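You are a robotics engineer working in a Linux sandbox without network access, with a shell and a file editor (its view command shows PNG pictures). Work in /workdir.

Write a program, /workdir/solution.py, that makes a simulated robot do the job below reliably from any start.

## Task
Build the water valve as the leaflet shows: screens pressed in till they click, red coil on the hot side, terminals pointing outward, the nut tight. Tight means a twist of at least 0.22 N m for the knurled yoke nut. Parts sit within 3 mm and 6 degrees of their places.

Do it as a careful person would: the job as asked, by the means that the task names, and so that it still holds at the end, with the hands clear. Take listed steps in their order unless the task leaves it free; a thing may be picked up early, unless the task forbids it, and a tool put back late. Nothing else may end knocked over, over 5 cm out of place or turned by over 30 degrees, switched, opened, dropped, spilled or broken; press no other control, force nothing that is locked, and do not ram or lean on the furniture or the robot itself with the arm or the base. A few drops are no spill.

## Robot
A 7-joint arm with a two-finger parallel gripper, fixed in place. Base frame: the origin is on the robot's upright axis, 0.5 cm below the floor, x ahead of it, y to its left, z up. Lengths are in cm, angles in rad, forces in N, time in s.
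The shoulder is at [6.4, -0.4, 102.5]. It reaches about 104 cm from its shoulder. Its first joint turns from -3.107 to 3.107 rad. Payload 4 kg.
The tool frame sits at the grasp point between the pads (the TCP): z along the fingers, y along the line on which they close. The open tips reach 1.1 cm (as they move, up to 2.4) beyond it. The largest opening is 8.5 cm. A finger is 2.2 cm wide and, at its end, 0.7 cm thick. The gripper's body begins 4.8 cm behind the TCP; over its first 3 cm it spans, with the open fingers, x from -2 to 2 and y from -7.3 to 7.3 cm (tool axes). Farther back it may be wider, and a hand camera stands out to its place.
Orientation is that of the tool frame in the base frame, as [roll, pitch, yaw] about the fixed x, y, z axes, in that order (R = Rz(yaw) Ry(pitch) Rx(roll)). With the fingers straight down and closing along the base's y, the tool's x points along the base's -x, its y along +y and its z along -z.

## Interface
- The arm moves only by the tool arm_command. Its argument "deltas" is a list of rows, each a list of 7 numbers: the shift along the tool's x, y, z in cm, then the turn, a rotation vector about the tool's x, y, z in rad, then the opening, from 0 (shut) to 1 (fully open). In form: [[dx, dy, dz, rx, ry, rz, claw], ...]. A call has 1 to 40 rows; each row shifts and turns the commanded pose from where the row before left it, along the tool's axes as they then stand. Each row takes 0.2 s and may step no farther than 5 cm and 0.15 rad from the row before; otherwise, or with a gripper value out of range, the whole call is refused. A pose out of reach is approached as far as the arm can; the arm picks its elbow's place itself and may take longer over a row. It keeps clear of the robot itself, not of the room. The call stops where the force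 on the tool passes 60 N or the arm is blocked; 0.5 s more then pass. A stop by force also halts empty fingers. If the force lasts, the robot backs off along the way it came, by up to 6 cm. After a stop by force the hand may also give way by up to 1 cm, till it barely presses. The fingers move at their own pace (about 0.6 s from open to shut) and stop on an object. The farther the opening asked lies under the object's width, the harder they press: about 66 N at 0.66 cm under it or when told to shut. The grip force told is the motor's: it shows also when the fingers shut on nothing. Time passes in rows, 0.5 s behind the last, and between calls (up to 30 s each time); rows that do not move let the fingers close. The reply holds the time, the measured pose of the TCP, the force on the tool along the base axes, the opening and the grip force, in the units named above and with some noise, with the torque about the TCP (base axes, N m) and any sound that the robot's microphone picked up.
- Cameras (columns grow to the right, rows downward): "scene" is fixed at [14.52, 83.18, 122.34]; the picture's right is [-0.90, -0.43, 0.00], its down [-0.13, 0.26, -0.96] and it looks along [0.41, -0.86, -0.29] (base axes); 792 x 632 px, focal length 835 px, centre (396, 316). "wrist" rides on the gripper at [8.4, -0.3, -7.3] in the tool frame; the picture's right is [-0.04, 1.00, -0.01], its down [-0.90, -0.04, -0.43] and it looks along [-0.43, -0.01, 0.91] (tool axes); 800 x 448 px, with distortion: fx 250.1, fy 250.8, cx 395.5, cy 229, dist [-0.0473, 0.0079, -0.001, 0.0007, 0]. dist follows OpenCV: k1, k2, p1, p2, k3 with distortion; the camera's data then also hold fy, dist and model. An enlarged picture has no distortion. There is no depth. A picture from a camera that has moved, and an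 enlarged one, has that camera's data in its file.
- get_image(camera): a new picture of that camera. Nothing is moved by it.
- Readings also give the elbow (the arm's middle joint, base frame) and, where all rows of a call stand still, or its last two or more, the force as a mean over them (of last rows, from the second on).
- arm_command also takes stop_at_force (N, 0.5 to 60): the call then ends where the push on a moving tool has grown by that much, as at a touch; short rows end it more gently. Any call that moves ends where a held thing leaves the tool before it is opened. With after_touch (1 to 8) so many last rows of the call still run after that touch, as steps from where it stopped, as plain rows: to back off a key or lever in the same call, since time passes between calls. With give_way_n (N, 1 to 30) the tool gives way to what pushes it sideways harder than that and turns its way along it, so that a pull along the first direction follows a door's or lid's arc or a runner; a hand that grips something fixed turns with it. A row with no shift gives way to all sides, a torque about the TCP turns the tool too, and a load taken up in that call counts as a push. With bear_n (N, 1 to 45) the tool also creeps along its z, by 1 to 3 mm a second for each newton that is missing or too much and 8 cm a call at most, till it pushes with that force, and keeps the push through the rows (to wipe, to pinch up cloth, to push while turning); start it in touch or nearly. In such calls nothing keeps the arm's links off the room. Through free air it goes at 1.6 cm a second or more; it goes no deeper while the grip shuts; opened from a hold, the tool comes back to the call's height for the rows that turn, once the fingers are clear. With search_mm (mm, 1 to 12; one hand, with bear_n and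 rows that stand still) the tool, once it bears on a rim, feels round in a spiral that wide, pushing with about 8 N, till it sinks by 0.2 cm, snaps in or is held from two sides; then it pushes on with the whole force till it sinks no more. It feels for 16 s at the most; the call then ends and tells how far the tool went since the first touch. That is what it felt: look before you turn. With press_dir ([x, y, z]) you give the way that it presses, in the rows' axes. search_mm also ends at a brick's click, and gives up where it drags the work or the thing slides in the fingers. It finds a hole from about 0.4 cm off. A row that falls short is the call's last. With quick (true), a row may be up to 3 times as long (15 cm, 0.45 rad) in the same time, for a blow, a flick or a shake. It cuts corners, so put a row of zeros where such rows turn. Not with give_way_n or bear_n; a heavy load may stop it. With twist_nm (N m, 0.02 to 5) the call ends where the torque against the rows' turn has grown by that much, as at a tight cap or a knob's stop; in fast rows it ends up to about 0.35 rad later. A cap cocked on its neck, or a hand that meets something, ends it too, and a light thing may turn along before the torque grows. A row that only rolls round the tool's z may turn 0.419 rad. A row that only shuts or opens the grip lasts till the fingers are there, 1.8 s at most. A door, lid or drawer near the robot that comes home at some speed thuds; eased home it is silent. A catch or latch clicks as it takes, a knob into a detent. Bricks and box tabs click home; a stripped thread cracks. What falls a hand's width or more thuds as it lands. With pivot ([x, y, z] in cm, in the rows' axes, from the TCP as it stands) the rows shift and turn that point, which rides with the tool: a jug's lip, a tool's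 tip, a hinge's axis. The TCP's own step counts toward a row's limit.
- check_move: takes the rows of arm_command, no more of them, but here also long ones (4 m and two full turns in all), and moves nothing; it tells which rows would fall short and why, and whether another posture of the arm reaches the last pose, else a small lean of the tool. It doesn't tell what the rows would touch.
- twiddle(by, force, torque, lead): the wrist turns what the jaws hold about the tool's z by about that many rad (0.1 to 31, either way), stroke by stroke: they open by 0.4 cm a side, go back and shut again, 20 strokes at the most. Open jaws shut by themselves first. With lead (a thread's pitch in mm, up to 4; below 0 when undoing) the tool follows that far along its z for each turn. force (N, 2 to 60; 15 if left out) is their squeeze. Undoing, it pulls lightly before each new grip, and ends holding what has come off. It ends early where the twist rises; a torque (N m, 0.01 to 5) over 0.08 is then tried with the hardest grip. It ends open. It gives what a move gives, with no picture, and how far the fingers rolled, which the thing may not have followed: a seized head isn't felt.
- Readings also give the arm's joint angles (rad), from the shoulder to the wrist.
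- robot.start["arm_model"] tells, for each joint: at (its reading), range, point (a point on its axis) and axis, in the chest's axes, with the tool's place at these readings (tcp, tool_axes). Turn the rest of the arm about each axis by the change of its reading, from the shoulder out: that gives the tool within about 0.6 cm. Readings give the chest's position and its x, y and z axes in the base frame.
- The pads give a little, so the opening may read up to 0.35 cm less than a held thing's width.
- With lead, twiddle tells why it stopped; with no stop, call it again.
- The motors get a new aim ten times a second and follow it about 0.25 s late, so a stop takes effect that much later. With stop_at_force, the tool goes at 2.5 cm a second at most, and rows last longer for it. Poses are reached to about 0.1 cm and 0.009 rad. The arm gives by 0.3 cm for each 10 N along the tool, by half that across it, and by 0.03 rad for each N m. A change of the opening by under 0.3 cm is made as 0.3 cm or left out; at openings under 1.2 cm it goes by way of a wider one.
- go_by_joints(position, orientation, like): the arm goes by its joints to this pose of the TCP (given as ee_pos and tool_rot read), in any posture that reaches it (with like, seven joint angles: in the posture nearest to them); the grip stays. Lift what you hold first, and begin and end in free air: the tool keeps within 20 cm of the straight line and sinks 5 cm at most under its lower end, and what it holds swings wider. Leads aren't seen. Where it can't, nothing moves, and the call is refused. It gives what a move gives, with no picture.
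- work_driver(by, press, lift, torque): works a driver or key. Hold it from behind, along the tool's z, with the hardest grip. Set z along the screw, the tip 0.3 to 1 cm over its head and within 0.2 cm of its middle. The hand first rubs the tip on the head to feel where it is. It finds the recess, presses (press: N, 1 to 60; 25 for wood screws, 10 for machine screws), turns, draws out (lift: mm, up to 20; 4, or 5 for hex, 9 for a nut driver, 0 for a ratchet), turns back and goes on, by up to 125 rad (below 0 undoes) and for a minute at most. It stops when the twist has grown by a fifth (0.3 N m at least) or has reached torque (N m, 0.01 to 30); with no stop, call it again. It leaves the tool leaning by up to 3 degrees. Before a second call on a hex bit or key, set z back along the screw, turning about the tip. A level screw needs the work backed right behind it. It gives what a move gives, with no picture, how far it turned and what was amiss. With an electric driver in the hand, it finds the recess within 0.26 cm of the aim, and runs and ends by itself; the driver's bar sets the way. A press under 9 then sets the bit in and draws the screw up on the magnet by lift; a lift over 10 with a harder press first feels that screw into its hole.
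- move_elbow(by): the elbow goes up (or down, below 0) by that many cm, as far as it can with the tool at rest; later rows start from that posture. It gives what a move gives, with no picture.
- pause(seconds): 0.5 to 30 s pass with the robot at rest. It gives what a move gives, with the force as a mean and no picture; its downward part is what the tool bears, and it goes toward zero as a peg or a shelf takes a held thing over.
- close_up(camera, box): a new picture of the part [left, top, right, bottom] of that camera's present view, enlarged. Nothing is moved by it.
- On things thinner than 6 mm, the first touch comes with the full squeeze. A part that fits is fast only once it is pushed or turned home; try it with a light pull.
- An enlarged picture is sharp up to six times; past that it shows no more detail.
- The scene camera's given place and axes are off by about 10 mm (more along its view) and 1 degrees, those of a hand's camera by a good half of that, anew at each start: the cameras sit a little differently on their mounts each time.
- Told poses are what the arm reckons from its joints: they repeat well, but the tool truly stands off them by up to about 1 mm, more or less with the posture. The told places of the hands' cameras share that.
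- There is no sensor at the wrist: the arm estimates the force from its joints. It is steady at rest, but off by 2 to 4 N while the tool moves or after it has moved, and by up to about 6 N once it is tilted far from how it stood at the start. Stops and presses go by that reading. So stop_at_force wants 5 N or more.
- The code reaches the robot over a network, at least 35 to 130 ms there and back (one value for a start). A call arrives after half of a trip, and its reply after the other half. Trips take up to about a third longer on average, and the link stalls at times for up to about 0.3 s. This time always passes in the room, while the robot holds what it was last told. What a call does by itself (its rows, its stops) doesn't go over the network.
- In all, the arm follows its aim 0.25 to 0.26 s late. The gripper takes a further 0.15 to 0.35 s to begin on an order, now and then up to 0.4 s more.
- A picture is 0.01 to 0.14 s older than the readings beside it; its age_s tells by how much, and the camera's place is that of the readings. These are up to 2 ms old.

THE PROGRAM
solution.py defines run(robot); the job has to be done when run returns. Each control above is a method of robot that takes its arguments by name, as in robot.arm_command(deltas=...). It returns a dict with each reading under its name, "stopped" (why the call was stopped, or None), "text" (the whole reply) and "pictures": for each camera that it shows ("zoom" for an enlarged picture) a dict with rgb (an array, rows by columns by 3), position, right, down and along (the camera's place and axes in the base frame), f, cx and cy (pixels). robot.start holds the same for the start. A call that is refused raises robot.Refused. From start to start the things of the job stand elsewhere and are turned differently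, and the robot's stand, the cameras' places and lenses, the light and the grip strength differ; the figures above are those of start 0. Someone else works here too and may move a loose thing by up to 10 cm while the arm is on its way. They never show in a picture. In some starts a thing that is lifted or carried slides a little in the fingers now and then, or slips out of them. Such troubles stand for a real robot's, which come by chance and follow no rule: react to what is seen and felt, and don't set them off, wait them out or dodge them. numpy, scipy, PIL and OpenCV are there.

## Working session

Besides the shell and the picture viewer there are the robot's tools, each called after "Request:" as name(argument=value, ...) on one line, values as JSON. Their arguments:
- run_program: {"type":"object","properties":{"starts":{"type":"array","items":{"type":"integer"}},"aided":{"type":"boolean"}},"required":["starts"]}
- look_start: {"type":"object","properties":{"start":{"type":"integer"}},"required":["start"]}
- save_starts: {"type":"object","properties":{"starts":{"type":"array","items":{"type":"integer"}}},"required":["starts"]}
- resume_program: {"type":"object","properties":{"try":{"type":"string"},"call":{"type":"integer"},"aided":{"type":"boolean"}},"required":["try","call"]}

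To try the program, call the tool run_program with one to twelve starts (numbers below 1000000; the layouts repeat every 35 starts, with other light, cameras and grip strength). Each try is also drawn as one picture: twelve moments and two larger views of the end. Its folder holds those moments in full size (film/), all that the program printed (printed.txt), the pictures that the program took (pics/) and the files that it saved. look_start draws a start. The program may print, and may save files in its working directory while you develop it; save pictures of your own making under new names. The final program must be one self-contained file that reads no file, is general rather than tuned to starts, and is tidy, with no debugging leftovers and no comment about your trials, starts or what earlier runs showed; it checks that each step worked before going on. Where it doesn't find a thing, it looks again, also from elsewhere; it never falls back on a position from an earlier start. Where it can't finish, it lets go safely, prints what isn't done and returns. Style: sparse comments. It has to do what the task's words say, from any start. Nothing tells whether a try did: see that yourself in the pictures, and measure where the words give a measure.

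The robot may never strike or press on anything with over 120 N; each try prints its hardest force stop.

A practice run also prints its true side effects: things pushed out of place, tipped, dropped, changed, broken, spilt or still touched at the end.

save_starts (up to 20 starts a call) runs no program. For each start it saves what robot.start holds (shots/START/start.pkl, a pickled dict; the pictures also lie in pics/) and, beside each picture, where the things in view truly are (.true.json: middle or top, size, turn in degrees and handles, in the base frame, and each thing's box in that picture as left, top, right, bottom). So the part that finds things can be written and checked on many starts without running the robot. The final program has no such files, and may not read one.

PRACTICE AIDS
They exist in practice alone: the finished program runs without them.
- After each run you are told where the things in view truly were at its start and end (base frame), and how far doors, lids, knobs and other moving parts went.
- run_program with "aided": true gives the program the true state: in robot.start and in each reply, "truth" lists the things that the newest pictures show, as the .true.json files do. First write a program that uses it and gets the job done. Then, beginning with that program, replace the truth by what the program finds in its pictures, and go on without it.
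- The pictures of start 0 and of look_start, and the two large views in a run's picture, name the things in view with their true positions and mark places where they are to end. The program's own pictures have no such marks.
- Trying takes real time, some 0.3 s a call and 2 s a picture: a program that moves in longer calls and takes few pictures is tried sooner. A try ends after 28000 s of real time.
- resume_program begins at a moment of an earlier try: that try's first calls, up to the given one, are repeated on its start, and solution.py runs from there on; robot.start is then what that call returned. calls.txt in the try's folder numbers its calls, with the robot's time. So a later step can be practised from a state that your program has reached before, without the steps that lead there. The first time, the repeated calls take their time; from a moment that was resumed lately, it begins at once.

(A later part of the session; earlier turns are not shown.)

```bash
cd /workdir && wc -l src/*.py && cat src/90_build.py
```

```text
   73 src/10_geom.py
   97 src/20_shape.py
  106 src/30_parts.py
  230 src/40_view.py
   82 src/45_thing.py
  151 src/50_arm.py
  154 src/60_room.py
  212 src/70_cell.py
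  146 src/80_find.py
  429 src/90_build.py
 1680 total

# ---------------------------------------------------------------- handling the parts

class Handler(Finder):
    """Picks parts up, stands them upright and lowers them into their seats."""

    def __init__(self, robot):
        super().__init__(robot)
        self.pinch, self.held_width = None, 0.

    def choose_grip(self, part):
        """The best pose, opening and grip for taking a part as it lies."""
        poses, costs, choices, up = [], [], [], part.pose[:3, 2]
        for rank, grip in enumerate(part.grips):
            axis, width, point, bite = grip
            if axis is not None:
                yaws = bearing(part.pose[:, axis]) + np.array([PI / 2, -PI / 2]) if abs(part.pose[2, axis]) < .6 else ()
            elif abs(up[2]) < .96:
                yaws = bearing(up) + np.array([0, PI])
            else:
                yaws = self.arm.azimuth(part.middle) + np.arange(16) * PI / 8
            for yaw, lean, cant in itertools.product(yaws, LEANS, (0, .12, -.12, .25, -.25)):
                T = tool_pose(apply(part.pose, point), yaw, lean) @ frame(turn=(cant, 0, 0))
                x, y, z = up @ T[:3, :3]
                askew = abs(y) if axis is None else norm(np.cross(part.pose[:3, axis], T[:3, 1]))
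                lean_when_upright = np.arctan2(x, -z)
                beyond = max(lean_when_upright - max(LEANS), min(LEANS) - lean_when_upright, 0) + 2.5 * max(abs(y) - .6, 0)
                cost = 1.2 * rank + 2 * abs(lean_when_upright) * np.hypot(x, z) + 6 * beyond + 6 * askew + 1.5 * abs(lean)
                for aside, back in itertools.product((0, .4, -.4, .75, -.75), (0, .2)):
                    poses.append(T @ frame((aside, 0, bite - back - tip_reach(width))))
                    costs.append(cost + abs(aside) + 4 * back)
                    choices.append(grip)
        poses = np.array(poses)
        ways = np.stack([poses, poses @ frame((0, 0, -2)), poses @ frame((0, 0, -4))], 1)
        costs += self.arm.strain(ways).max(1) + .05 * np.abs(self.arm.wind(poses))
        best = (np.inf,)
        for i in np.argsort(costs)[:1500]:
            if costs[i] > best[0]:
                break
            for spare, extra in ((1.6, 0), (.8, .3)):
                opening = choices[i][1] + spare
                balls = hand_balls(choices[i][1] + .5)
                rubs = max((balls[:, 3] - part.distance(apply(poses[i], balls[:, :3]))).max(), 0)
                hits, nears = (self.risk(ways[i], opening, margin, skip=[part]).max() for margin in (.12, .8))
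                best = min(best, (costs[i] + extra + 20 * (rubs + hits) + nears, i, opening))
        log('grip', part, 'cost', round(best[0], 2), round(costs[best[1]], 2), 'w', choices[best[1]][1], 'z', poses[best[1]][:3, 2], 'x', poses[best[1]][:3, 0])  #D
        return poses[best[1]], best[2], choices[best[1]]

    def settle(self, goal):
        """Nudges the tool till its readings agree with the goal."""
        arm = self.arm
        for _ in range(4):
            miss = goal[:3, 3] - arm.pose[:3, 3]
            if not .05 < norm(miss * (1, 1, .6)) < .5:
                break
            arm.send([frame(.8 * miss) @ arm.aim] * 2)

    def check_held(self):
        if self.arm.width < self.held_width - .14 or self.arm.reply['grip_force'] < 3:
            self.last_seen = apply(self.arm.pose, self.held.middle)
            kind, self.held = self.held.kind, None
            raise Failed(f'the {kind} slipped out of the fingers')

    def pick(self, guess):
        arm = self.arm
        part, _ = self.look_closely(guess, yaw_and_swing(self.choose_grip(guess)[0])[0])
        if not part:
            raise Failed(f'the {guess.kind} is not where it was')
        T, arm.opening, (axis, width, point, _) = self.choose_grip(part)
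        self.travel(T @ frame((0, 0, -4)))
        for _ in range(2):
            if norm(arm.pose[:3, 3] - T[:3, 3]) > .25:
                touched = arm.go(T, step=.3, stop_at_force=8)
        if norm(arm.pose[:3, 3] - T[:3, 3]) > .3:
            raise Failed(f'the fingers met something beside the {part.kind}')
        if not touched:
            self.settle(T)
        arm.grip(width - .6)
        self.loose.remove(part)
        log('grasp', part.kind, arm.width, round(width, 2), arm.reply['grip_force'])  #D
        if arm.reply['grip_force'] < 4 or not max(width - .55, .12) < arm.width < width + .3:
            raise Failed(f'the fingers did not close on the {part.kind}')
        part = part.at(inv(arm.pose) @ part.pose)
        axes, point = part.pose[:3, :3].T, apply(part.pose, point)
        across = unit(np.cross(axes[2], np.cross((0, 1, 0), axes[2]))) if axis is None else axes[axis]
        self.held = part.moved((0, -point[1], 0), np.cross(across, (0, np.sign(across[1]), 0)), point)
        self.pinch, self.held_width = point * (1, 0, 1), arm.width
        if not arm.go(self.within_reach(raised(arm.aim, 1.6)), step=.4):
            arm.go(self.within_reach(raised(arm.aim, 4)), step=1.5)
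        self.check_held()

    def look_in_hand(self):
        """Measures how the part sits between the fingers now."""
        view, held = self.close_view(apply(self.arm.pose, self.held.middle), self.held.radius + .5), self.held
        view.pose = self.mount
        best = refine(held, [view], (.1, .05, .1, .01, .02, 0), FINE[1:])
        log('in hand', round(best.score, 2), best.middle - held.middle, rotvec(best.pose @ inv(held.pose)))  #D
        self.robot.pics[-1]['held'] = (held.kind, held.pose, self.pinch, self.held_width)  #D
        if best.score < .72 or norm(best.middle - held.middle) > .15:
            best.score = max(best.score + .04, .68)
            for x, z, turn in itertools.product((0, .35, -.35), (0, .3, .6, -.3), (0, .15, -.15, .35, -.35)):
                slid = refine(held.moved((x, 0, z), (0, turn, 0), self.pinch), [view], (.25, .05, .25, .01, .1, 0))
                slid.score -= .03 * norm(slid.middle - held.middle) + .05 * norm(rotvec(slid.pose @ inv(held.pose)))
                best = max(best, slid, key=lambda one: one.score)
            log('SLID?', round(best.score, 2), best.middle - held.middle, rotvec(best.pose @ inv(held.pose)))  #D
        self.held = best

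    def let_go(self):
        arm = self.arm
        part = self.held.at(arm.pose @ self.held.pose)
        self.held, self.last_seen = None, part.middle
        arm.grip(arm.opening + 1.5)
        self.back_off()
        return part

    def back_off(self):
        self.arm.go(self.within_reach(self.arm.aim @ frame((0, 0, -4.5))), step=1.)

    def free_places(self):
        """A few places on the bare table, well within reach, with much room and not far from the hand."""
        places, room = self.table.level(self.table.z, 5).reshape(-1, 3), self.table.bare[::5, ::5].ravel()
        room = np.min([room + 1, self.table.distance(places + 8 * UP) - 6] + [t.distance(places) for t in self.things()], 0)
        merit = np.minimum(room, 9) - .04 * norm(places - self.arm.pose[:3, 3], axis=1)
        merit -= .6 * np.maximum(np.abs(self.radius(places) - 52) - 8, 0)
        for _ in range(5):
            place = places[merit.argmax()]
            yield place, merit.max()
            merit[norm(places - place, axis=1) < 7] = -np.inf

    def set_down(self):
        """Puts the held part on a free place, as nearly upright as the hand can turn it."""
        arm, part, poses, costs = self.arm, self.held, [], []
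        axis, places = part.pose[:3, 2], list(self.free_places())
        hinges = [unit(np.cross(axis, -UP))] if norm(axis[:2]) > .02 else [np.array([0, 1., 0])]
        for hinge, tilt in itertools.product(hinges, (0, .1, .2, .3, .45, .6, .9, 1.2, 1.4, 1.57, 1.8, 2.1)):
            up = frame(turn=tilt * hinge)[:3, :3] @ axis
            level = DOWN @ frame(turn=unit(np.cross(up, -UP)) * np.arccos(np.clip(-up[2], -1, 1)))
            balls, corners = hand_balls(arm.width)[:8], apply(level, part.corners)
            drop = max(corners[:, 2].min() + .08 - (apply(level, balls[:, :3])[:, 2] - balls[:, 3]).min(), 0)
            level = frame((*-apply(level, part.middle)[:2], drop - corners[:, 2].min())) @ level
            for (place, merit), yaw in itertools.product(places, np.arange(16) * PI / 8):
                poses.append(frame(place) @ spin(yaw) @ level)
                costs.append(8 * tilt + 2 * drop - .5 * merit)
        poses = np.array(poses)
        costs += arm.strain(poses) + arm.strain(raised(poses, 4)) + .1 * np.abs(arm.wind(poses) - arm.wind(arm.aim))
        costs += 20 * self.risk(poses, arm.width + 1, .3) + self.risk(poses, arm.width + 1, 1.5)
        T = poses[costs.argmin()]
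        log('SET DOWN', part.at(T @ part.pose), round(costs.min(), 2), T[:3, 2], T[:3, 0])  #D
        self.travel(raised(T, 3))
        arm.go(raised(T, .5), step=.6, stop_at_force=8)
        arm.go(raised(T, -.08), step=.1, stop_at_force=5)
        self.check_held()
        self.loose.append(self.let_go())

    def way_in(self, seat, part):
        """The best turn of a held part about its seat's axis, and what speaks against it."""
        turns = np.arange(24) * PI / 12 if part.kind in ROUND else [0] if 'coil' in part.kind else [0, PI]
        poses = np.array([seat.pose @ spin(turn) @ inv(part.pose) for turn in turns])
        opening, lean = self.held_width + 1, PI - part.tilt
        costs = self.arm.strain(poses) + self.arm.strain(raised(poses, 5)) - .15 * poses[:, :3, 0] @ seat.pose[:3, 0]
        costs += 20 * self.risk(poses, opening, .05) + self.risk(raised(poses, .8), opening, 1.)
        if part.kind == 'nut':
            costs += 25 * lean + 10 * norm(part.middle[:2])
        return turns[costs.argmin()], costs.min() + lean * (1 if part.kind == 'plunger' else 5)

    def well_held(self, seat):
        """Whether the part can go in about as well as with a fresh grip from straight above."""
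        _, width, point, bite = seat.grips[0]
        fresh = seat.at(inv(tool_pose(point, 0) @ frame((0, 0, bite - tip_reach(width)))))
        log('well held?', round(self.way_in(seat, self.held)[1], 2), round(self.way_in(seat, fresh)[1], 2))  #D
        return self.way_in(seat, self.held)[1] < self.way_in(seat, fresh)[1] + 2

    def lower(self, home):
        """Lowers the part by touch, feeling for the opening if it lands on a rim; tells whether it got home."""
        arm = self.arm
        for attempt in range(4):
            if attempt > 1:
                arm.send([arm.aim] * 3, bear_n=9, search_mm=3, press_dir=(-arm.aim[2, :3]).tolist())
                arm.aim = arm.pose.copy()
                home = frame((arm.pose[:3, 3] - home[:3, 3]) * (1, 1, 0)) @ home
            arm.go(raised(home, -.25), step=.12, stop_at_force=7)
            self.check_held()
            log('lowered', attempt, arm.pose[:3, 3] - home[:3, 3], arm.force)  #D
            if arm.pose[2, 3] - home[2, 3] < .3:
                return True
        return False

    def insert(self, seat, depth):
        """Brings the held part into a seat that begins this far above its end; False if it needs a new grip."""
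        arm = self.arm
        if not self.well_held(seat):
            return False
        goal = seat.pose @ spin(self.way_in(seat, self.held)[0])
        self.travel(raised(goal @ inv(self.held.pose), depth + 2))
        for _ in range(2):
            self.look_in_hand()
            if not self.well_held(seat):
                return False
            home = goal @ inv(self.held.pose)
            if not arm.go(raised(home, depth + 1.5), raised(home, depth + .35), step=.5, stop_at_force=8):
                self.settle(raised(home, depth + .35))
            self.check_held()
            if self.lower(home):
                return True
            arm.go(raised(arm.aim, home[2, 3] + depth + 2 - arm.aim[2, 3]), step=.4)
            self.check_held()
        self.last_seen = seat.middle
        raise Failed(f'the {seat.kind} does not go in')


# ---------------------------------------------------------------- the job

TIGHT = .5
ATTEMPTS = 14


class Builder(Handler):
    """Fits the parts in the leaflet's order. A step is a kind of part and a side of the valve."""

    def __init__(self, robot):
        super().__init__(robot)
        self.mislaid = self.disturbed = False

    def to_do(self):
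        hot = self.hot or 1
        steps = [(kind, side) for kind in ('screen', 'diaphragm', 'plunger', 'guide') for side in (hot, -hot)]
        steps += [('red coil', hot), ('blue coil', -hot), ('yoke', 0), ('nut', 0)]
        return [step for step in steps if step not in self.fitted]

    def press(self):
        """Presses ever harder till the screen clicks, and eases off; tells whether it clicked."""
        arm = self.arm
        start = arm.pose.copy()
        for force in (15, 25, 35, 45):
            if not self.clicked():
                arm.send([arm.aim] * 6, bear_n=force, press_dir=(-arm.aim[2, :3]).tolist())
                arm.aim = raised(arm.pose, -.03 * force)
        if not self.clicked():
            arm.send([raised(arm.aim, -.1 * i) for i in (1, 2, 3, 3)])
        arm.go(start, step=.4)
        return self.clicked()

    def clicked(self):
        return 'snap' in self.arm.sounds or 'click' in self.arm.sounds

    def press_with_fingertip(self, screen):
        arm = self.arm
        top = apply(screen.frame, (0, 0, 2))
        poses = np.array([tool_pose(top, bearing(screen.pose[:, 0]) + turn) @ frame((0, .33, -tip_reach(0))) for turn in (0, PI)])
        T = poses[(arm.strain(poses) + self.risk(poses, 0, 1.)).argmin()]
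        arm.opening = 0.
        self.travel(raised(T, 4))
        self.settle(raised(T, 4))
        arm.go(raised(T, -.2), step=.2, stop_at_force=7)
        clicked = self.press()
        self.back_off()
        return clicked

    def nut_height(self, views):
        """How far the nut on the stud stands above its seat; None if it is not on the stud."""
        step = ('nut', 0)
        found = [self.seen_seated(step, views, lift) for lift in (0, .25, .5, .75, 1.)]
        nut = max(filter(None, found), key=lambda one: one.score, default=None)
        return nut and nut.middle[2] - self.seat(*step).middle[2]

    def round_nut(self, height, wind):
        """The pose with the open fingers on both sides of the nut."""
        nut = self.seat('nut', 0)
        _, width, point, bite = nut.grips[0]
        place = apply(nut.pose, point) + (height + tip_reach(width) - bite + .05) * UP
        return tool_pose(place, self.arm.azimuth(place) + wind - PI)

    def twist_after(self, turn):
        """Turns the tool on by a little and reads the torque against that."""
        self.arm.send([self.arm.aim @ spin(turn)] * 2)
        return self.arm.reply['torque'][2]

    def screw_down(self):
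        """Runs the nut down the stud, then tightens it; single readings of the torque are too rough to go by."""
        arm, width = self.arm, self.seat('nut', 0).grips[0][1]
        self.held, height = None, np.inf
        for _ in range(10):
            stiff = arm.twiddle(by=25, force=20, torque=.5, lead=1.25)
            before, height = height, self.nut_height([self.close_view(apply(arm.pose, (0, 0, 2)), 2.5)])
            if height is None:
                self.back_off()
                height = self.nut_height(self.seat_views(('nut', 0)))
                if height is None:
                    raise Failed('the nut came off the stud')
                arm.opening = width + 1.2
                self.travel(self.round_nut(height + 4, 1.2))
            log('NUT', height, stiff)  #D
            arm.go(self.round_nut(height, 1.2), step=.5)
            if stiff and height < .15:
                break
            if stiff and height > before - .05:
                arm.twiddle(by=-3, force=40, lead=-1.25)
        else:
            raise Failed('the nut does not run down the stud')
        idle = np.mean([self.twist_after(.025) for _ in range(16)])
        arm.grip(0)
        twists = []
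        while len(twists) < 12 or np.mean(twists[-12:]) < TIGHT:
            twists.append(self.twist_after(.025) - idle)
            if len(twists) > 110:
                break
        log('TWIST', round(idle, 2), len(twists), np.round(twists, 2).tolist())  #D
        arm.grip(width + 1.2)
        self.back_off()
        if np.mean(twists[-12:]) < TIGHT:
            raise Failed('the nut does not get tight')

    def fetch(self, seat):
        kind = seat.kind
        self.survey([kind for kind, _ in self.to_do()] if self.mislaid else [kind])
        self.mislaid = False
        parts = [thing for thing in self.loose if thing.kind == kind]
        if not parts:
            self.last_seen = self.valve.middle
            raise Failed(f'the {kind} was not found')
        self.pick(min(parts, key=lambda part: norm(part.middle - seat.middle)))

    def fit_part(self, step):
        kind, seat = step[0], self.seat(*step)
        _, foot, mouth = np.multiply(SEATS[kind], seat.scale[1])
        if kind == 'nut':
            seat.pose, foot = raised(seat.pose, mouth - foot - .25), mouth - .25
        self.fetch(seat)
        self.arm.sounds = ''
        if not self.insert(seat, mouth - foot):
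            self.set_down()
            return
        fast = kind != 'screen' or self.press()
        if kind == 'nut':
            self.screw_down()
        else:
            self.let_go()
        part = self.seen_seated(step, [self.close_view(seat.middle, seat.radius + 1)])
        if not part or not fast:
            raise Failed(f'the {kind} does not seem to sit right')
        self.fitted[step] = part

    def review(self):
        """After a mishap near the valve: sees which of the uppermost parts sit in their seats."""
        sound_sides = set()
        for step in reversed(list(self.fitted)):
            if step[0] != 'screen' and not sound_sides & {0, step[1]}:
                if self.seen_seated(step, self.seat_views(step)):
                    sound_sides.add(step[1])
                else:
                    del self.fitted[step]
        step = self.to_do()[0]
        views = self.seat_views(step)
        if step[0] == 'nut':
            height = self.nut_height(views)
            if height is not None:
                self.arm.opening = self.seat(*step).grips[0][1] + 1.2
                self.travel(self.round_nut(height + 4, 1.2))
                self.arm.go(self.round_nut(height, 1.2), step=.4, stop_at_force=8)
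                self.screw_down()
                views = self.seat_views(step)
        part = self.seen_seated(step, views)
        if part and (step[0] != 'screen' or self.clicked() or self.press_with_fingertip(part)):
            self.fitted[step] = part
        elif not part:
            part = self.seen_askew(step, views)
            if part:
                self.loose = [thing for thing in self.loose if norm(thing.middle - part.middle) > 1.5] + [part]

    def free_hand(self):
        """Gets the hand empty and up into free air."""
        arm = self.arm
        arm.send([arm.aim] * 3)
        if self.held:
            with suppress(Failed):
                self.check_held()
        if self.held:
            arm.go(self.within_reach(raised(arm.aim, 5)), step=1.)
            self.set_down()
        else:
            arm.grip(arm.width + 1)
            self.back_off()

    def recover(self):
        self.disturbed |= self.last_seen is not None and norm((self.last_seen - self.valve.middle)[:2]) < 11
        self.free_hand()
        self.mislaid = True
        if self.to_do()[0][0] == 'plunger':
            self.loose = [thing for thing in self.loose if thing.kind not in ('plunger', 'rack')]
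        if self.disturbed:
            self.review()
            self.disturbed = False

    def build(self):
        wide = self.get_bearings()
        mishap, attempts = None, Counter()
        with suppress(Failed):
            self.survey([kind for kind, _ in self.to_do()], wide)
        del wide
        while self.to_do():
            step = self.to_do()[0]
            attempts[step] += not mishap or .5
            if attempts[step] > ATTEMPTS:
                raise Failed(mishap or f'no good grip on the {step[0]}')
            log('=====', step, mishap); self.robot.tag = step[0]  #D
            try:
                if mishap:
                    self.recover()
                else:
                    self.fit_part(step)
                mishap = None
            except Failed as failure:
                mishap = str(failure)
                log('MISHAP', mishap)  #D

    def withdraw(self):
        if self.to_do() and self.table.bare is not None:
            self.free_hand()
        self.travel(self.overhead(50, self.arm.azimuth(self.arm.pose[:3, 3])))


def run(robot):
    builder = Builder(robot)
    try:
        builder.build()
    except (Failed, robot.Refused) as failure:
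        print(f'Stopped: {failure}. Not done: ' + ', '.join(kind for kind, _ in builder.to_do()))
    with suppress(Failed, robot.Refused):
        builder.withdraw()
```

```bash
cd /workdir && cat src/60_room.py src/70_cell.py
```

```text
# ---------------------------------------------------------------- the table and what stands on it

def disc(diameter):
    return cv2.getStructuringElement(cv2.MORPH_ELLIPSE, (int(diameter) | 1,) * 2)


class Table:
    """The table's top as wide views from above show it."""
    CELL = .4

    def __init__(self, shoulder, z):
        self.shoulder, self.z = shoulder, z
        self.corner = shoulder[:2] + (-30, -104)
        self.cells = self.corner + self.CELL * np.stack(np.mgrid[:340, :520], -1)
        self.bare = self.gap = None

    def level(self, z, every=1):
        cells = self.cells[::every, ::every]
        return np.dstack([cells, np.full(cells.shape[:2], z)])

    def flatten(self, views, z, colours):
        """Maps of colours on the level z, taken mostly from the views that are straight above."""
        points, sums, total = self.level(z), 0, 1e-4
        for view in views:
            layers = view.sample(np.dstack([view.open] + [view.colours[colour] for colour in colours]), points)
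            weight = layers[..., :1] * unit(view.pose[:3, 3] - points)[..., 2:] ** 10
            sums, total = sums + weight * layers[..., 1:], total + weight
        return np.moveaxis(sums / total, -1, 0).astype(np.float32)

    def spots(self, views, valve):
        """Small patches of colour on the table: strength, place and colour of each."""
        colours = ('yellow', 'red', 'blue', 'black', 'grey')
        bare, *maps = self.flatten(views, self.z + 1, ('table',) + colours)
        points = self.level(self.z)
        plate = valve.distance(points) < .4
        labels, _ = ndimage.label(cv2.morphologyEx(np.uint8((bare > .5) | plate), cv2.MORPH_OPEN, disc(3)))
        top = np.uint8(labels == np.bincount(labels[labels > 0]).argmax())
        self.bare = ndimage.distance_transform_edt(top & ~plate, self.CELL)
        top = cv2.morphologyEx(np.uint8(ndimage.binary_fill_holes(top)), cv2.MORPH_CLOSE, disc(9 / self.CELL)) > 0
        spots = []
        for colour, layer in zip(colours, maps):
            small = cv2.morphologyEx(layer, cv2.MORPH_TOPHAT, disc(6 / self.CELL)) * (top & ~plate)
            small = cv2.GaussianBlur(small, (0, 0), .7 / self.CELL)
            peaks = (small > .09) & (small == cv2.dilate(small, disc(3.5 / self.CELL)))
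            spots += [(strength, place, colour) for strength, place in zip(small[peaks], points[peaks])]
        return spots

    def find_height(self, views):
        """The level on which the outlines in all views coincide."""
        borders = [cv2.GaussianBlur(cv2.morphologyEx(view.colours['table'], cv2.MORPH_GRADIENT, disc(3)), (0, 0), 1.5)
                   * view.open for view in views]

        def agreement(z):
            maps = np.array([view.sample(border, self.level(z, 2)) for view, border in zip(views, borders)])
            return (maps.sum(0) ** 2).sum() / (maps ** 2).sum()

        for offsets in (np.arange(-12, 12.1, 1.), np.arange(-1, 1.1, .25)):
            self.z = max(self.z + offsets, key=agreement)

    def find_valve(self, views):
        """The valve's body, roughly: the plate with red and blue marks in the right places."""
        points = self.level(self.z + .3)
        bare = sum(view.sample(view.colours['table'] * view.open, points) for view in views)
        taken = np.uint8(bare < .3 * sum(view.sample(view.open, points) for view in views))
        count, labels = cv2.connectedComponents(cv2.morphologyEx(taken, cv2.MORPH_OPEN, disc(7 / self.CELL)))
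        labelled = np.array([(x, y, .4) for x in (-8.4, -7.9, -7.4) for y in (1.6, 2.5, 3.5, 4.4)])
        marks = np.r_[labelled, circle(1.5, 3.2, INLET_X, SIDE)]
        found = [(.03, None)]
        for i in range(1, count):
            (x, y), sides, angle = cv2.minAreaRect(self.cells[labels == i].astype(np.float32))
            if min(sides) < 10 or max(sides) > 23:
                continue
            for quarter in range(4):
                scale = np.sqrt((labels == i).sum() * self.CELL ** 2 + 10) / 14.75
                pose = frame((x, y, self.z)) @ spin(np.radians(angle) + quarter * PI / 2) @ frame((2.2 * scale, 0, 0))
                points = apply(pose, np.r_[marks, marks * (1, -1, 1)] * (scale, scale, 1))
                found.append((np.mean([view.sample(view.colours['red'] + view.colours['blue'], points) for view in views]),
                              Thing('valve', pose, (scale, 1.))))
        return max(found, key=lambda f: f[0])[1]

    def stereo(self, first, second):
        """Points on the edges that two wide views from the same height both show."""
        base = first.pose[:3, 3] - second.pose[:3, 3]
        focal, half, most = 200., 400, 128
        across = unit(np.cross(UP, base))
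        axes = np.array([-unit(base), across, np.cross(-unit(base), across)])

        def rays(v, u):
            return np.stack([(u - half) / focal, (v - half) / focal, np.ones(u.shape)], -1) @ axes

        images, shown = [], []
        for view in (first, second):
            uv = view.project(view.pose[:3, 3] + 10 * rays(*np.mgrid[1.5:2 * half:4, 1.5:2 * half:4]))
            uv = cv2.resize(np.float32(uv), None, fx=4, fy=4)
            images.append(cv2.remap(np.uint8(100 * (view.log - 3.2)), uv, None, cv2.INTER_LINEAR))
            shown.append(cv2.erode(cv2.remap(view.open, uv, None, cv2.INTER_NEAREST), disc(9)) > 0)
        matcher = cv2.StereoSGBM_create(0, most, 5, P1=400, P2=1600, disp12MaxDiff=1, preFilterCap=31,
                                        uniquenessRatio=15, speckleWindowSize=40, speckleRange=1)
        shift = matcher.compute(*images) / 16
        slope = [np.abs(cv2.Sobel(image, cv2.CV_32F, 1, 0)).max(-1) for image in images]
        other = np.abs(cv2.Sobel(images[0], cv2.CV_32F, 0, 1)).max(-1)
        v, u = np.nonzero(shown[0] & (shift > 8) & (slope[0] > 32) & (slope[0] > .45 * other))
        match = np.maximum(np.round(u - shift[v, u]).astype(int), 0)
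        good = shown[1][v, match] & (slope[1][v, match] > 24)
        return (first.pose[:3, 3] + rays(v, u) * (focal * norm(base) / shift[v, u])[:, None])[good]

    def seen_through(self, views, points):
        """For each point, the share of the views that show plain table in its direction."""
        plain = sum(view.sample(cv2.erode(view.colours['table'], disc(5)) * view.open, points) for view in views)
        return plain / (sum(view.sample(view.open, points) for view in views) + 1)

    def heights(self, views):
        """The heights of whatever stands on the table, where at least three pairs of views agree."""
        shape, size = (*self.cells[::2, ::2].shape[:2], 44), 2 * self.CELL
        votes, hits = np.zeros(shape, np.uint8), np.zeros(shape, bool)
        for first, second in itertools.combinations(views, 2):
            if 3 < norm(first.pose[:3, 3] - second.pose[:3, 3]) < 12.5:
                index = np.round((self.stereo(first, second) - (*self.corner, self.z)) / size).astype(int)
                hit = np.zeros(shape, bool)
                hit[tuple(index[((index >= 0) & (index < shape)).all(1)].T)] = True
                votes += ndimage.maximum_filter(hit, 3)
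                hits |= hit
        solid = hits & (votes >= 3)
        solid[..., :4] = False
        labels, _ = ndimage.label(ndimage.maximum_filter(solid, 2), np.ones((3, 3, 3)))
        labels, through = labels[solid], self.seen_through(views, np.argwhere(solid) * size + (*self.corner, self.z))
        counts = np.bincount(labels)
        solid[solid] = ((counts >= 8) & (np.bincount(labels, through) < .6 * counts))[labels]
        return (solid * np.arange(shape[2]) * size).max(-1).astype(np.float32)

    def map_obstacles(self, views, valve):
        """Distances to whatever is larger than a part, but for the valve."""
        size, heights = 2 * self.CELL, self.heights(views)
        large = cv2.morphologyEx(np.uint8(self.flatten(views, self.z + 1, ['table'])[0] < .5), cv2.MORPH_OPEN, disc(7 / self.CELL))
        heights *= (heights > 7.5) | (cv2.dilate(large, disc(5))[::2, ::2] > 0)
        heights *= valve.distance(np.dstack([self.cells[::2, ::2], self.z + heights])) > 2.2
        heights *= (heights > 14) | (valve.distance(self.level(self.z, 2)) > .5)
        self.H = heights  #D
        levels = np.arange(50, dtype=np.float32)[:, None, None]
        solid = np.uint8(cv2.morphologyEx(heights, cv2.MORPH_CLOSE, disc(7)) > (levels + .01) * size)
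        outside, inside = (np.array([cv2.distanceTransform(layer, cv2.DIST_L2, 5) for layer in mask]).clip(0, 99)
                           for mask in (1 - solid, solid))
        outside = np.array([np.hypot(outside, levels - level).min(0) for level in levels])
        self.gap = np.moveaxis(np.maximum(outside - 1, 0) - inside, 0, -1) * size

    def distance(self, points):
        """Distance to the obstacles and to the robot's own column."""
        column = norm(points[:, :2] - self.shoulder[:2], axis=1) - 12
        if self.gap is None:
            return column
        index = (points - (*self.corner, self.z)) / (2 * self.CELL)
        return np.minimum(ndimage.map_coordinates(self.gap, index.T, order=1, mode='nearest'), column)


# ---------------------------------------------------------------- getting about and looking

class Workplace:
    """Knows where things are, and takes the hand among them."""

    def __init__(self, robot):
        self.robot, self.arm = robot, Arm(robot)
        self.lens = View(robot.start['pictures']['wrist'])
        self.told_mount = inv(self.arm.pose) @ self.lens.told
        self.fix = np.eye(4)
        self.table = Table(self.arm.shoulder, self.arm.pose[2, 3] - 32)
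        self.valve = self.hot = None
        self.loose, self.fitted = [], {}
        self.held = None

    @property
    def mount(self):
        return self.told_mount @ self.fix

    def outward(self, place):
        return unit((place - self.arm.shoulder) * (1, 1, 0))

    def radius(self, places):
        return norm((places - self.arm.shoulder)[..., :2], axis=-1)

    def things(self, but=()):
        return [thing for thing in [self.valve] + self.loose + list(self.fitted.values()) if thing and thing not in but]

    def risk(self, poses, width, margin, skip=(), held=None):
        """For each pose of the tool, how much too near the arm (and what it holds) comes to anything."""
        poses, balls = np.asarray(poses), hand_balls(width)
        if held:
            balls = np.r_[balls, np.pad(held.corners[::1 + len(held.corners) // 40], ((0, 0), (0, 1)))]
        wrist, elbow = self.arm.limbs(poses)
        forearm = self.arm.shoulder + np.stack([wrist + t * (elbow - wrist) for t in (.2, .4, .6)], 1)
        points = np.concatenate([balls[:, :3] @ poses[:, :3, :3].transpose(0, 2, 1) + poses[:, None, :3, 3], forearm], 1)
        points, radii = points.reshape(-1, 3), np.tile(np.r_[balls[:, 3], 5, 5, 5], len(poses))
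        bulky = radii > 1.2
        lack = np.maximum(2 * margin + .5 - self.table.distance(points), self.table.z + .08 + .3 * bulky - points[:, 2])
        for thing in self.things(skip):
            near = norm(points - thing.middle, axis=1) < thing.radius + radii + margin
            if near.any():
                lack[near] = np.maximum(lack[near], margin - thing.distance(points[near]))
        return np.maximum(lack + radii, 0).reshape(len(poses), -1).max(1)

    def within_reach(self, T):
        for _ in range(60):
            if self.arm.slack(T) >= 0:
                break
            far = norm((T[:3, 3] - self.arm.links[2] * T[:3, 2] - self.arm.shoulder)) > 35
            T = frame(self.outward(T[:3, 3]) * (-1 if far else 1)) @ T
        return T

    def travel(self, goal):
        """Takes the safest of several ways to a pose in free air."""
        arm, best = self.arm, (np.inf, None)
        for height, radius in itertools.product((0, 13, 17, 22, 28, 35, 41), (None, 48, 36)):
            way = [self.within_reach(raised(T, max(self.table.z + height - T[2, 3], 0))) for T in (arm.aim, goal)]
            if radius:
                inner = [frame(self.outward(T[:3, 3]) * min(radius - norm((T[:3, 3] - arm.shoulder)[:2]), 0)) @ T for T in way]
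                way[1:1] = [self.within_reach(T) for T in inner]
            way = [T for T, later in zip(way, way[1:] + [goal]) if norm(T - later) > .5 and norm(T - arm.aim) > .5] + [goal]
            poses = [arm.aim]
            for T in way:
                poses += arm.between(poses[-1], T, step=2.)
            if len(poses) < best[0]:
                risk = self.risk(poses, max(arm.width, arm.opening), 2., held=self.held)
                cost = len(poses) + 40 * (risk ** 2).sum() + 2 * arm.strain(np.array(poses)).sum()
                best = min(best, (cost, way), key=lambda choice: choice[0])
        stopped = arm.go(*best[1], step=2.5 if self.held else 4.)
        if stopped or norm(arm.pose[:3, 3] - goal[:3, 3]) > 1.5:
            raise Failed(stopped or 'the arm did not get there')
        sag = arm.shoulder[2] + arm.limbs(goal)[1][2] - arm.reply['elbow'][2]
        if sag > 8 or abs(arm.wind(goal) - arm.reply['joint angles'][6]) > .9: log('POSTURE', sag, arm.wind(goal), arm.reply['joint angles'])  #D
        if sag > 10:
            arm.note(self.robot.move_elbow(by=float(sag)))

    def viewpoint(self, target, yaw, height):
        """A free pose that points the fingers at the target from about this height and yaw."""
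        options = list(itertools.product((0, .3, -.3, .6, -.6, 1., -1., 1.5, -1.5, 2.2, -2.2),
                                         (0, .15, .3, .45, .6, .75, .9, -.2, -.4), (0, .25, -.25), (0, 5)))
        out = self.outward(target)
        poses = np.array([frame(target, lean * np.cross(out, UP) + aside * out) @ tool_pose((0, 0, height + more), yaw + turn)
                          for turn, lean, aside, more in options])
        costs = np.abs(options) @ (1, 2, 2.5, .15) + 4 * self.risk(poses, self.arm.opening, 1.5) + self.arm.strain(poses)
        return self.within_reach(poses[costs.argmin()])

    def overhead(self, radius, azimuth, height=49.):
        """The pose in which the camera looks straight down from there."""
        T = tool_pose((0, 0, 0), azimuth - PI, .45)
        eye = (*(self.arm.shoulder[:2] + radius * np.array([np.cos(azimuth), np.sin(azimuth)])), self.table.z + height)
        return self.within_reach(frame(eye - (T @ self.mount)[:3, 3]) @ T)

    def wide_view(self):
        view = View(self.robot.get_image(camera='wrist')['pictures']['wrist'])
        view.pose = view.told @ self.fix
        view.open = open_sight(view, self.mount, self.arm.width)
        return view

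    def close_view(self, target, radius):
        """An enlarged picture of the ball of this radius round the target."""
        lens = self.lens
        middle = apply(inv(self.arm.pose @ self.mount), target)
        rim = lens.pixels(middle + radius * unit(np.cross(middle, circle(1, 0, n=12))))
        half = np.minimum(max((np.ptp(rim, axis=0) / lens.size).max(), 1 / 6), .8) * lens.size / 2
        centre = np.clip((rim.min(0) + rim.max(0)) / 2, half, lens.size - half)
        box = [int(round(v)) for v in (*(centre - half), *(centre + half))]
        view = View(self.robot.close_up(camera='wrist', box=box)['pictures']['zoom'])
        view.pose = view.told @ self.fix
        view.width = self.arm.width
        view.covers = [(finger_cover(view.width), inv(self.mount))]
        return view

    def views_around(self, target, radius, height, yaws):
        views = []
        for yaw in yaws:
            self.travel(self.viewpoint(target, yaw, height))
            views.append(self.close_view(target, radius))
        return views

    def finger_view(self):
        return self.close_view(apply(self.arm.pose, (0, 0, 1.5)), 2)

    def find_valve(self, attempt):
        arm, table = self.arm, self.table
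        points = table.level(table.z, 4).reshape(-1, 3)
        points = points[norm((points - arm.shoulder)[:, :2], axis=1) < 80]
        ahead = arm.azimuth(np.average(points, 0, self.lens.sample(self.lens.colours['table'], points) + 1e-9))
        arm.opening = WIDEST
        arm.go(self.within_reach(raised(arm.aim, 4.5)))
        views = []
        for radius, turn in ((56, -.3), (60, 0), (56, .3), (62, .7), (45, .2), (62, -.7)):
            arm.go(self.overhead(radius - 3 * attempt, ahead + turn * (-1) ** attempt))
            views.append(self.wide_view())
            if len(views) >= 3 + attempt:
                table.find_height(views)
                self.valve = table.find_valve(views)
                if self.valve:
                    break

    def sweep(self, outer, inner):
        """So many wide views from two arcs over the table."""
        ahead, views = self.arm.azimuth(self.valve.middle), []
        farthest = norm(((self.overhead(70, ahead) @ self.mount)[:3, 3] - self.arm.shoulder)[:2])
        self.arm.opening = WIDEST
        for radius, turns in ((farthest, np.linspace(.8, -.8, outer)), (47, np.linspace(-.85, .85, inner))):
            for i, turn in enumerate(turns):
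                (self.arm.go if views else self.travel)(self.overhead(radius - 5 * (i % 2), ahead + turn))
                views.append(self.wide_view())
        return views

    def calibrate(self, views, finger_views, reaches):
        """Fits the valve's pose and size together with the true place of the camera on the hand."""
        valve = self.valve

        def valve_at(x):
            return Thing('valve', frame(x[6:9]) @ valve.pose @ spin(x[9]), np.add(valve.scale, x[10:12]))

        def scene(x):
            fix, body = frame(x[:3], x[3:6]), valve_at(x).frame
            items = [(view, valve.shape, inv(view.told @ fix @ frame((*x[12 + 2 * i:14 + 2 * i], 0))) @ body, ())
                     for i, view in enumerate(views)]
            return items + [(view, shape, inv(self.told_mount @ fix), ()) for view, shape in fingers]

        fingers = [(view, finger_shape(view.width)) for view in finger_views]
        spread = [.5, .5, 1.] + [.012] * 3 + [1, 1, 1, .1, .1, .06] + [.015] * (2 * len(views))
        start = np.r_[self.fix[:3, 3], rotvec(self.fix), np.zeros(len(spread) - 6)]
        x, shares = fit(scene, spread, reaches, start)
        self.fix, self.valve = frame(x[:3], x[3:6]), valve_at(x)
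        self.table.z = self.valve.pose[2, 3]
        for view in views:
            view.pose = view.told @ self.fix
        log('calibrate', x[:6], self.valve.scale, self.table.z, shares)  #D
        return shares[:len(views)].min() > .62

    def measure_valve(self, height, yaws, views, finger_views, reaches):
        """Adds views of the valve and of the fingers from these sides, and calibrates on all."""
        self.arm.opening = 4.5
        middle = apply(self.valve.frame, (-2.2, 0, 2))
        for yaw in yaws:
            views += self.views_around(middle, 8.5 * self.valve.scale[0], height, [self.arm.azimuth(middle) + yaw])
            finger_views.append(self.finger_view())
        for _ in range(3):
            if self.calibrate(views, [], reaches + (.2, .15, .1, .07, .05, .04, .03)):
                return self.calibrate(views, finger_views, (.3, .12, .1, .07, .05, .04, .03, .02, .02))
        return False

    def get_bearings(self):
        """Finds the valve, its hot side and the obstacles; gives wide views of the whole table."""
        for attempt in range(4):
            self.fix, self.valve = np.eye(4), None
            self.find_valve(attempt)
            if self.valve:
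                views, finger_views = [self.close_view(apply(self.valve.frame, (-2.2, 0, 2)), 11)], []
                if self.measure_valve(35, (-1.3, 1.3), views, finger_views, (3, 3, 1.5, .6)):
                    break
        else:
            raise Failed('the valve body was not found')
        wide = self.sweep(19, 13)
        self.table.map_obstacles(wide, self.valve)
        if not any(self.measure_valve(14, yaws, views[:], finger_views[:], (1., .5)) for yaws in ((1.6, -1.6), (-.9, .9))):
            raise Failed('the valve body could not be measured')
        for view in wide:
            view.pose = view.told @ self.fix
        band = circle(1.5, 3.27, INLET_X, SIDE)
        self.hot = max((1, -1), key=lambda side: sum(
            view.sample(view.colours['red'] - view.colours['blue'], apply(self.valve.frame, band * (1, side, 1))).sum()
            for view in views))
        pickle.dump((self.fix, self.valve.pose, self.valve.scale), open('cal.pkl', 'wb')); np.save('H.npy', self.table.H); log('hot', self.hot)  #D
        return wide
```

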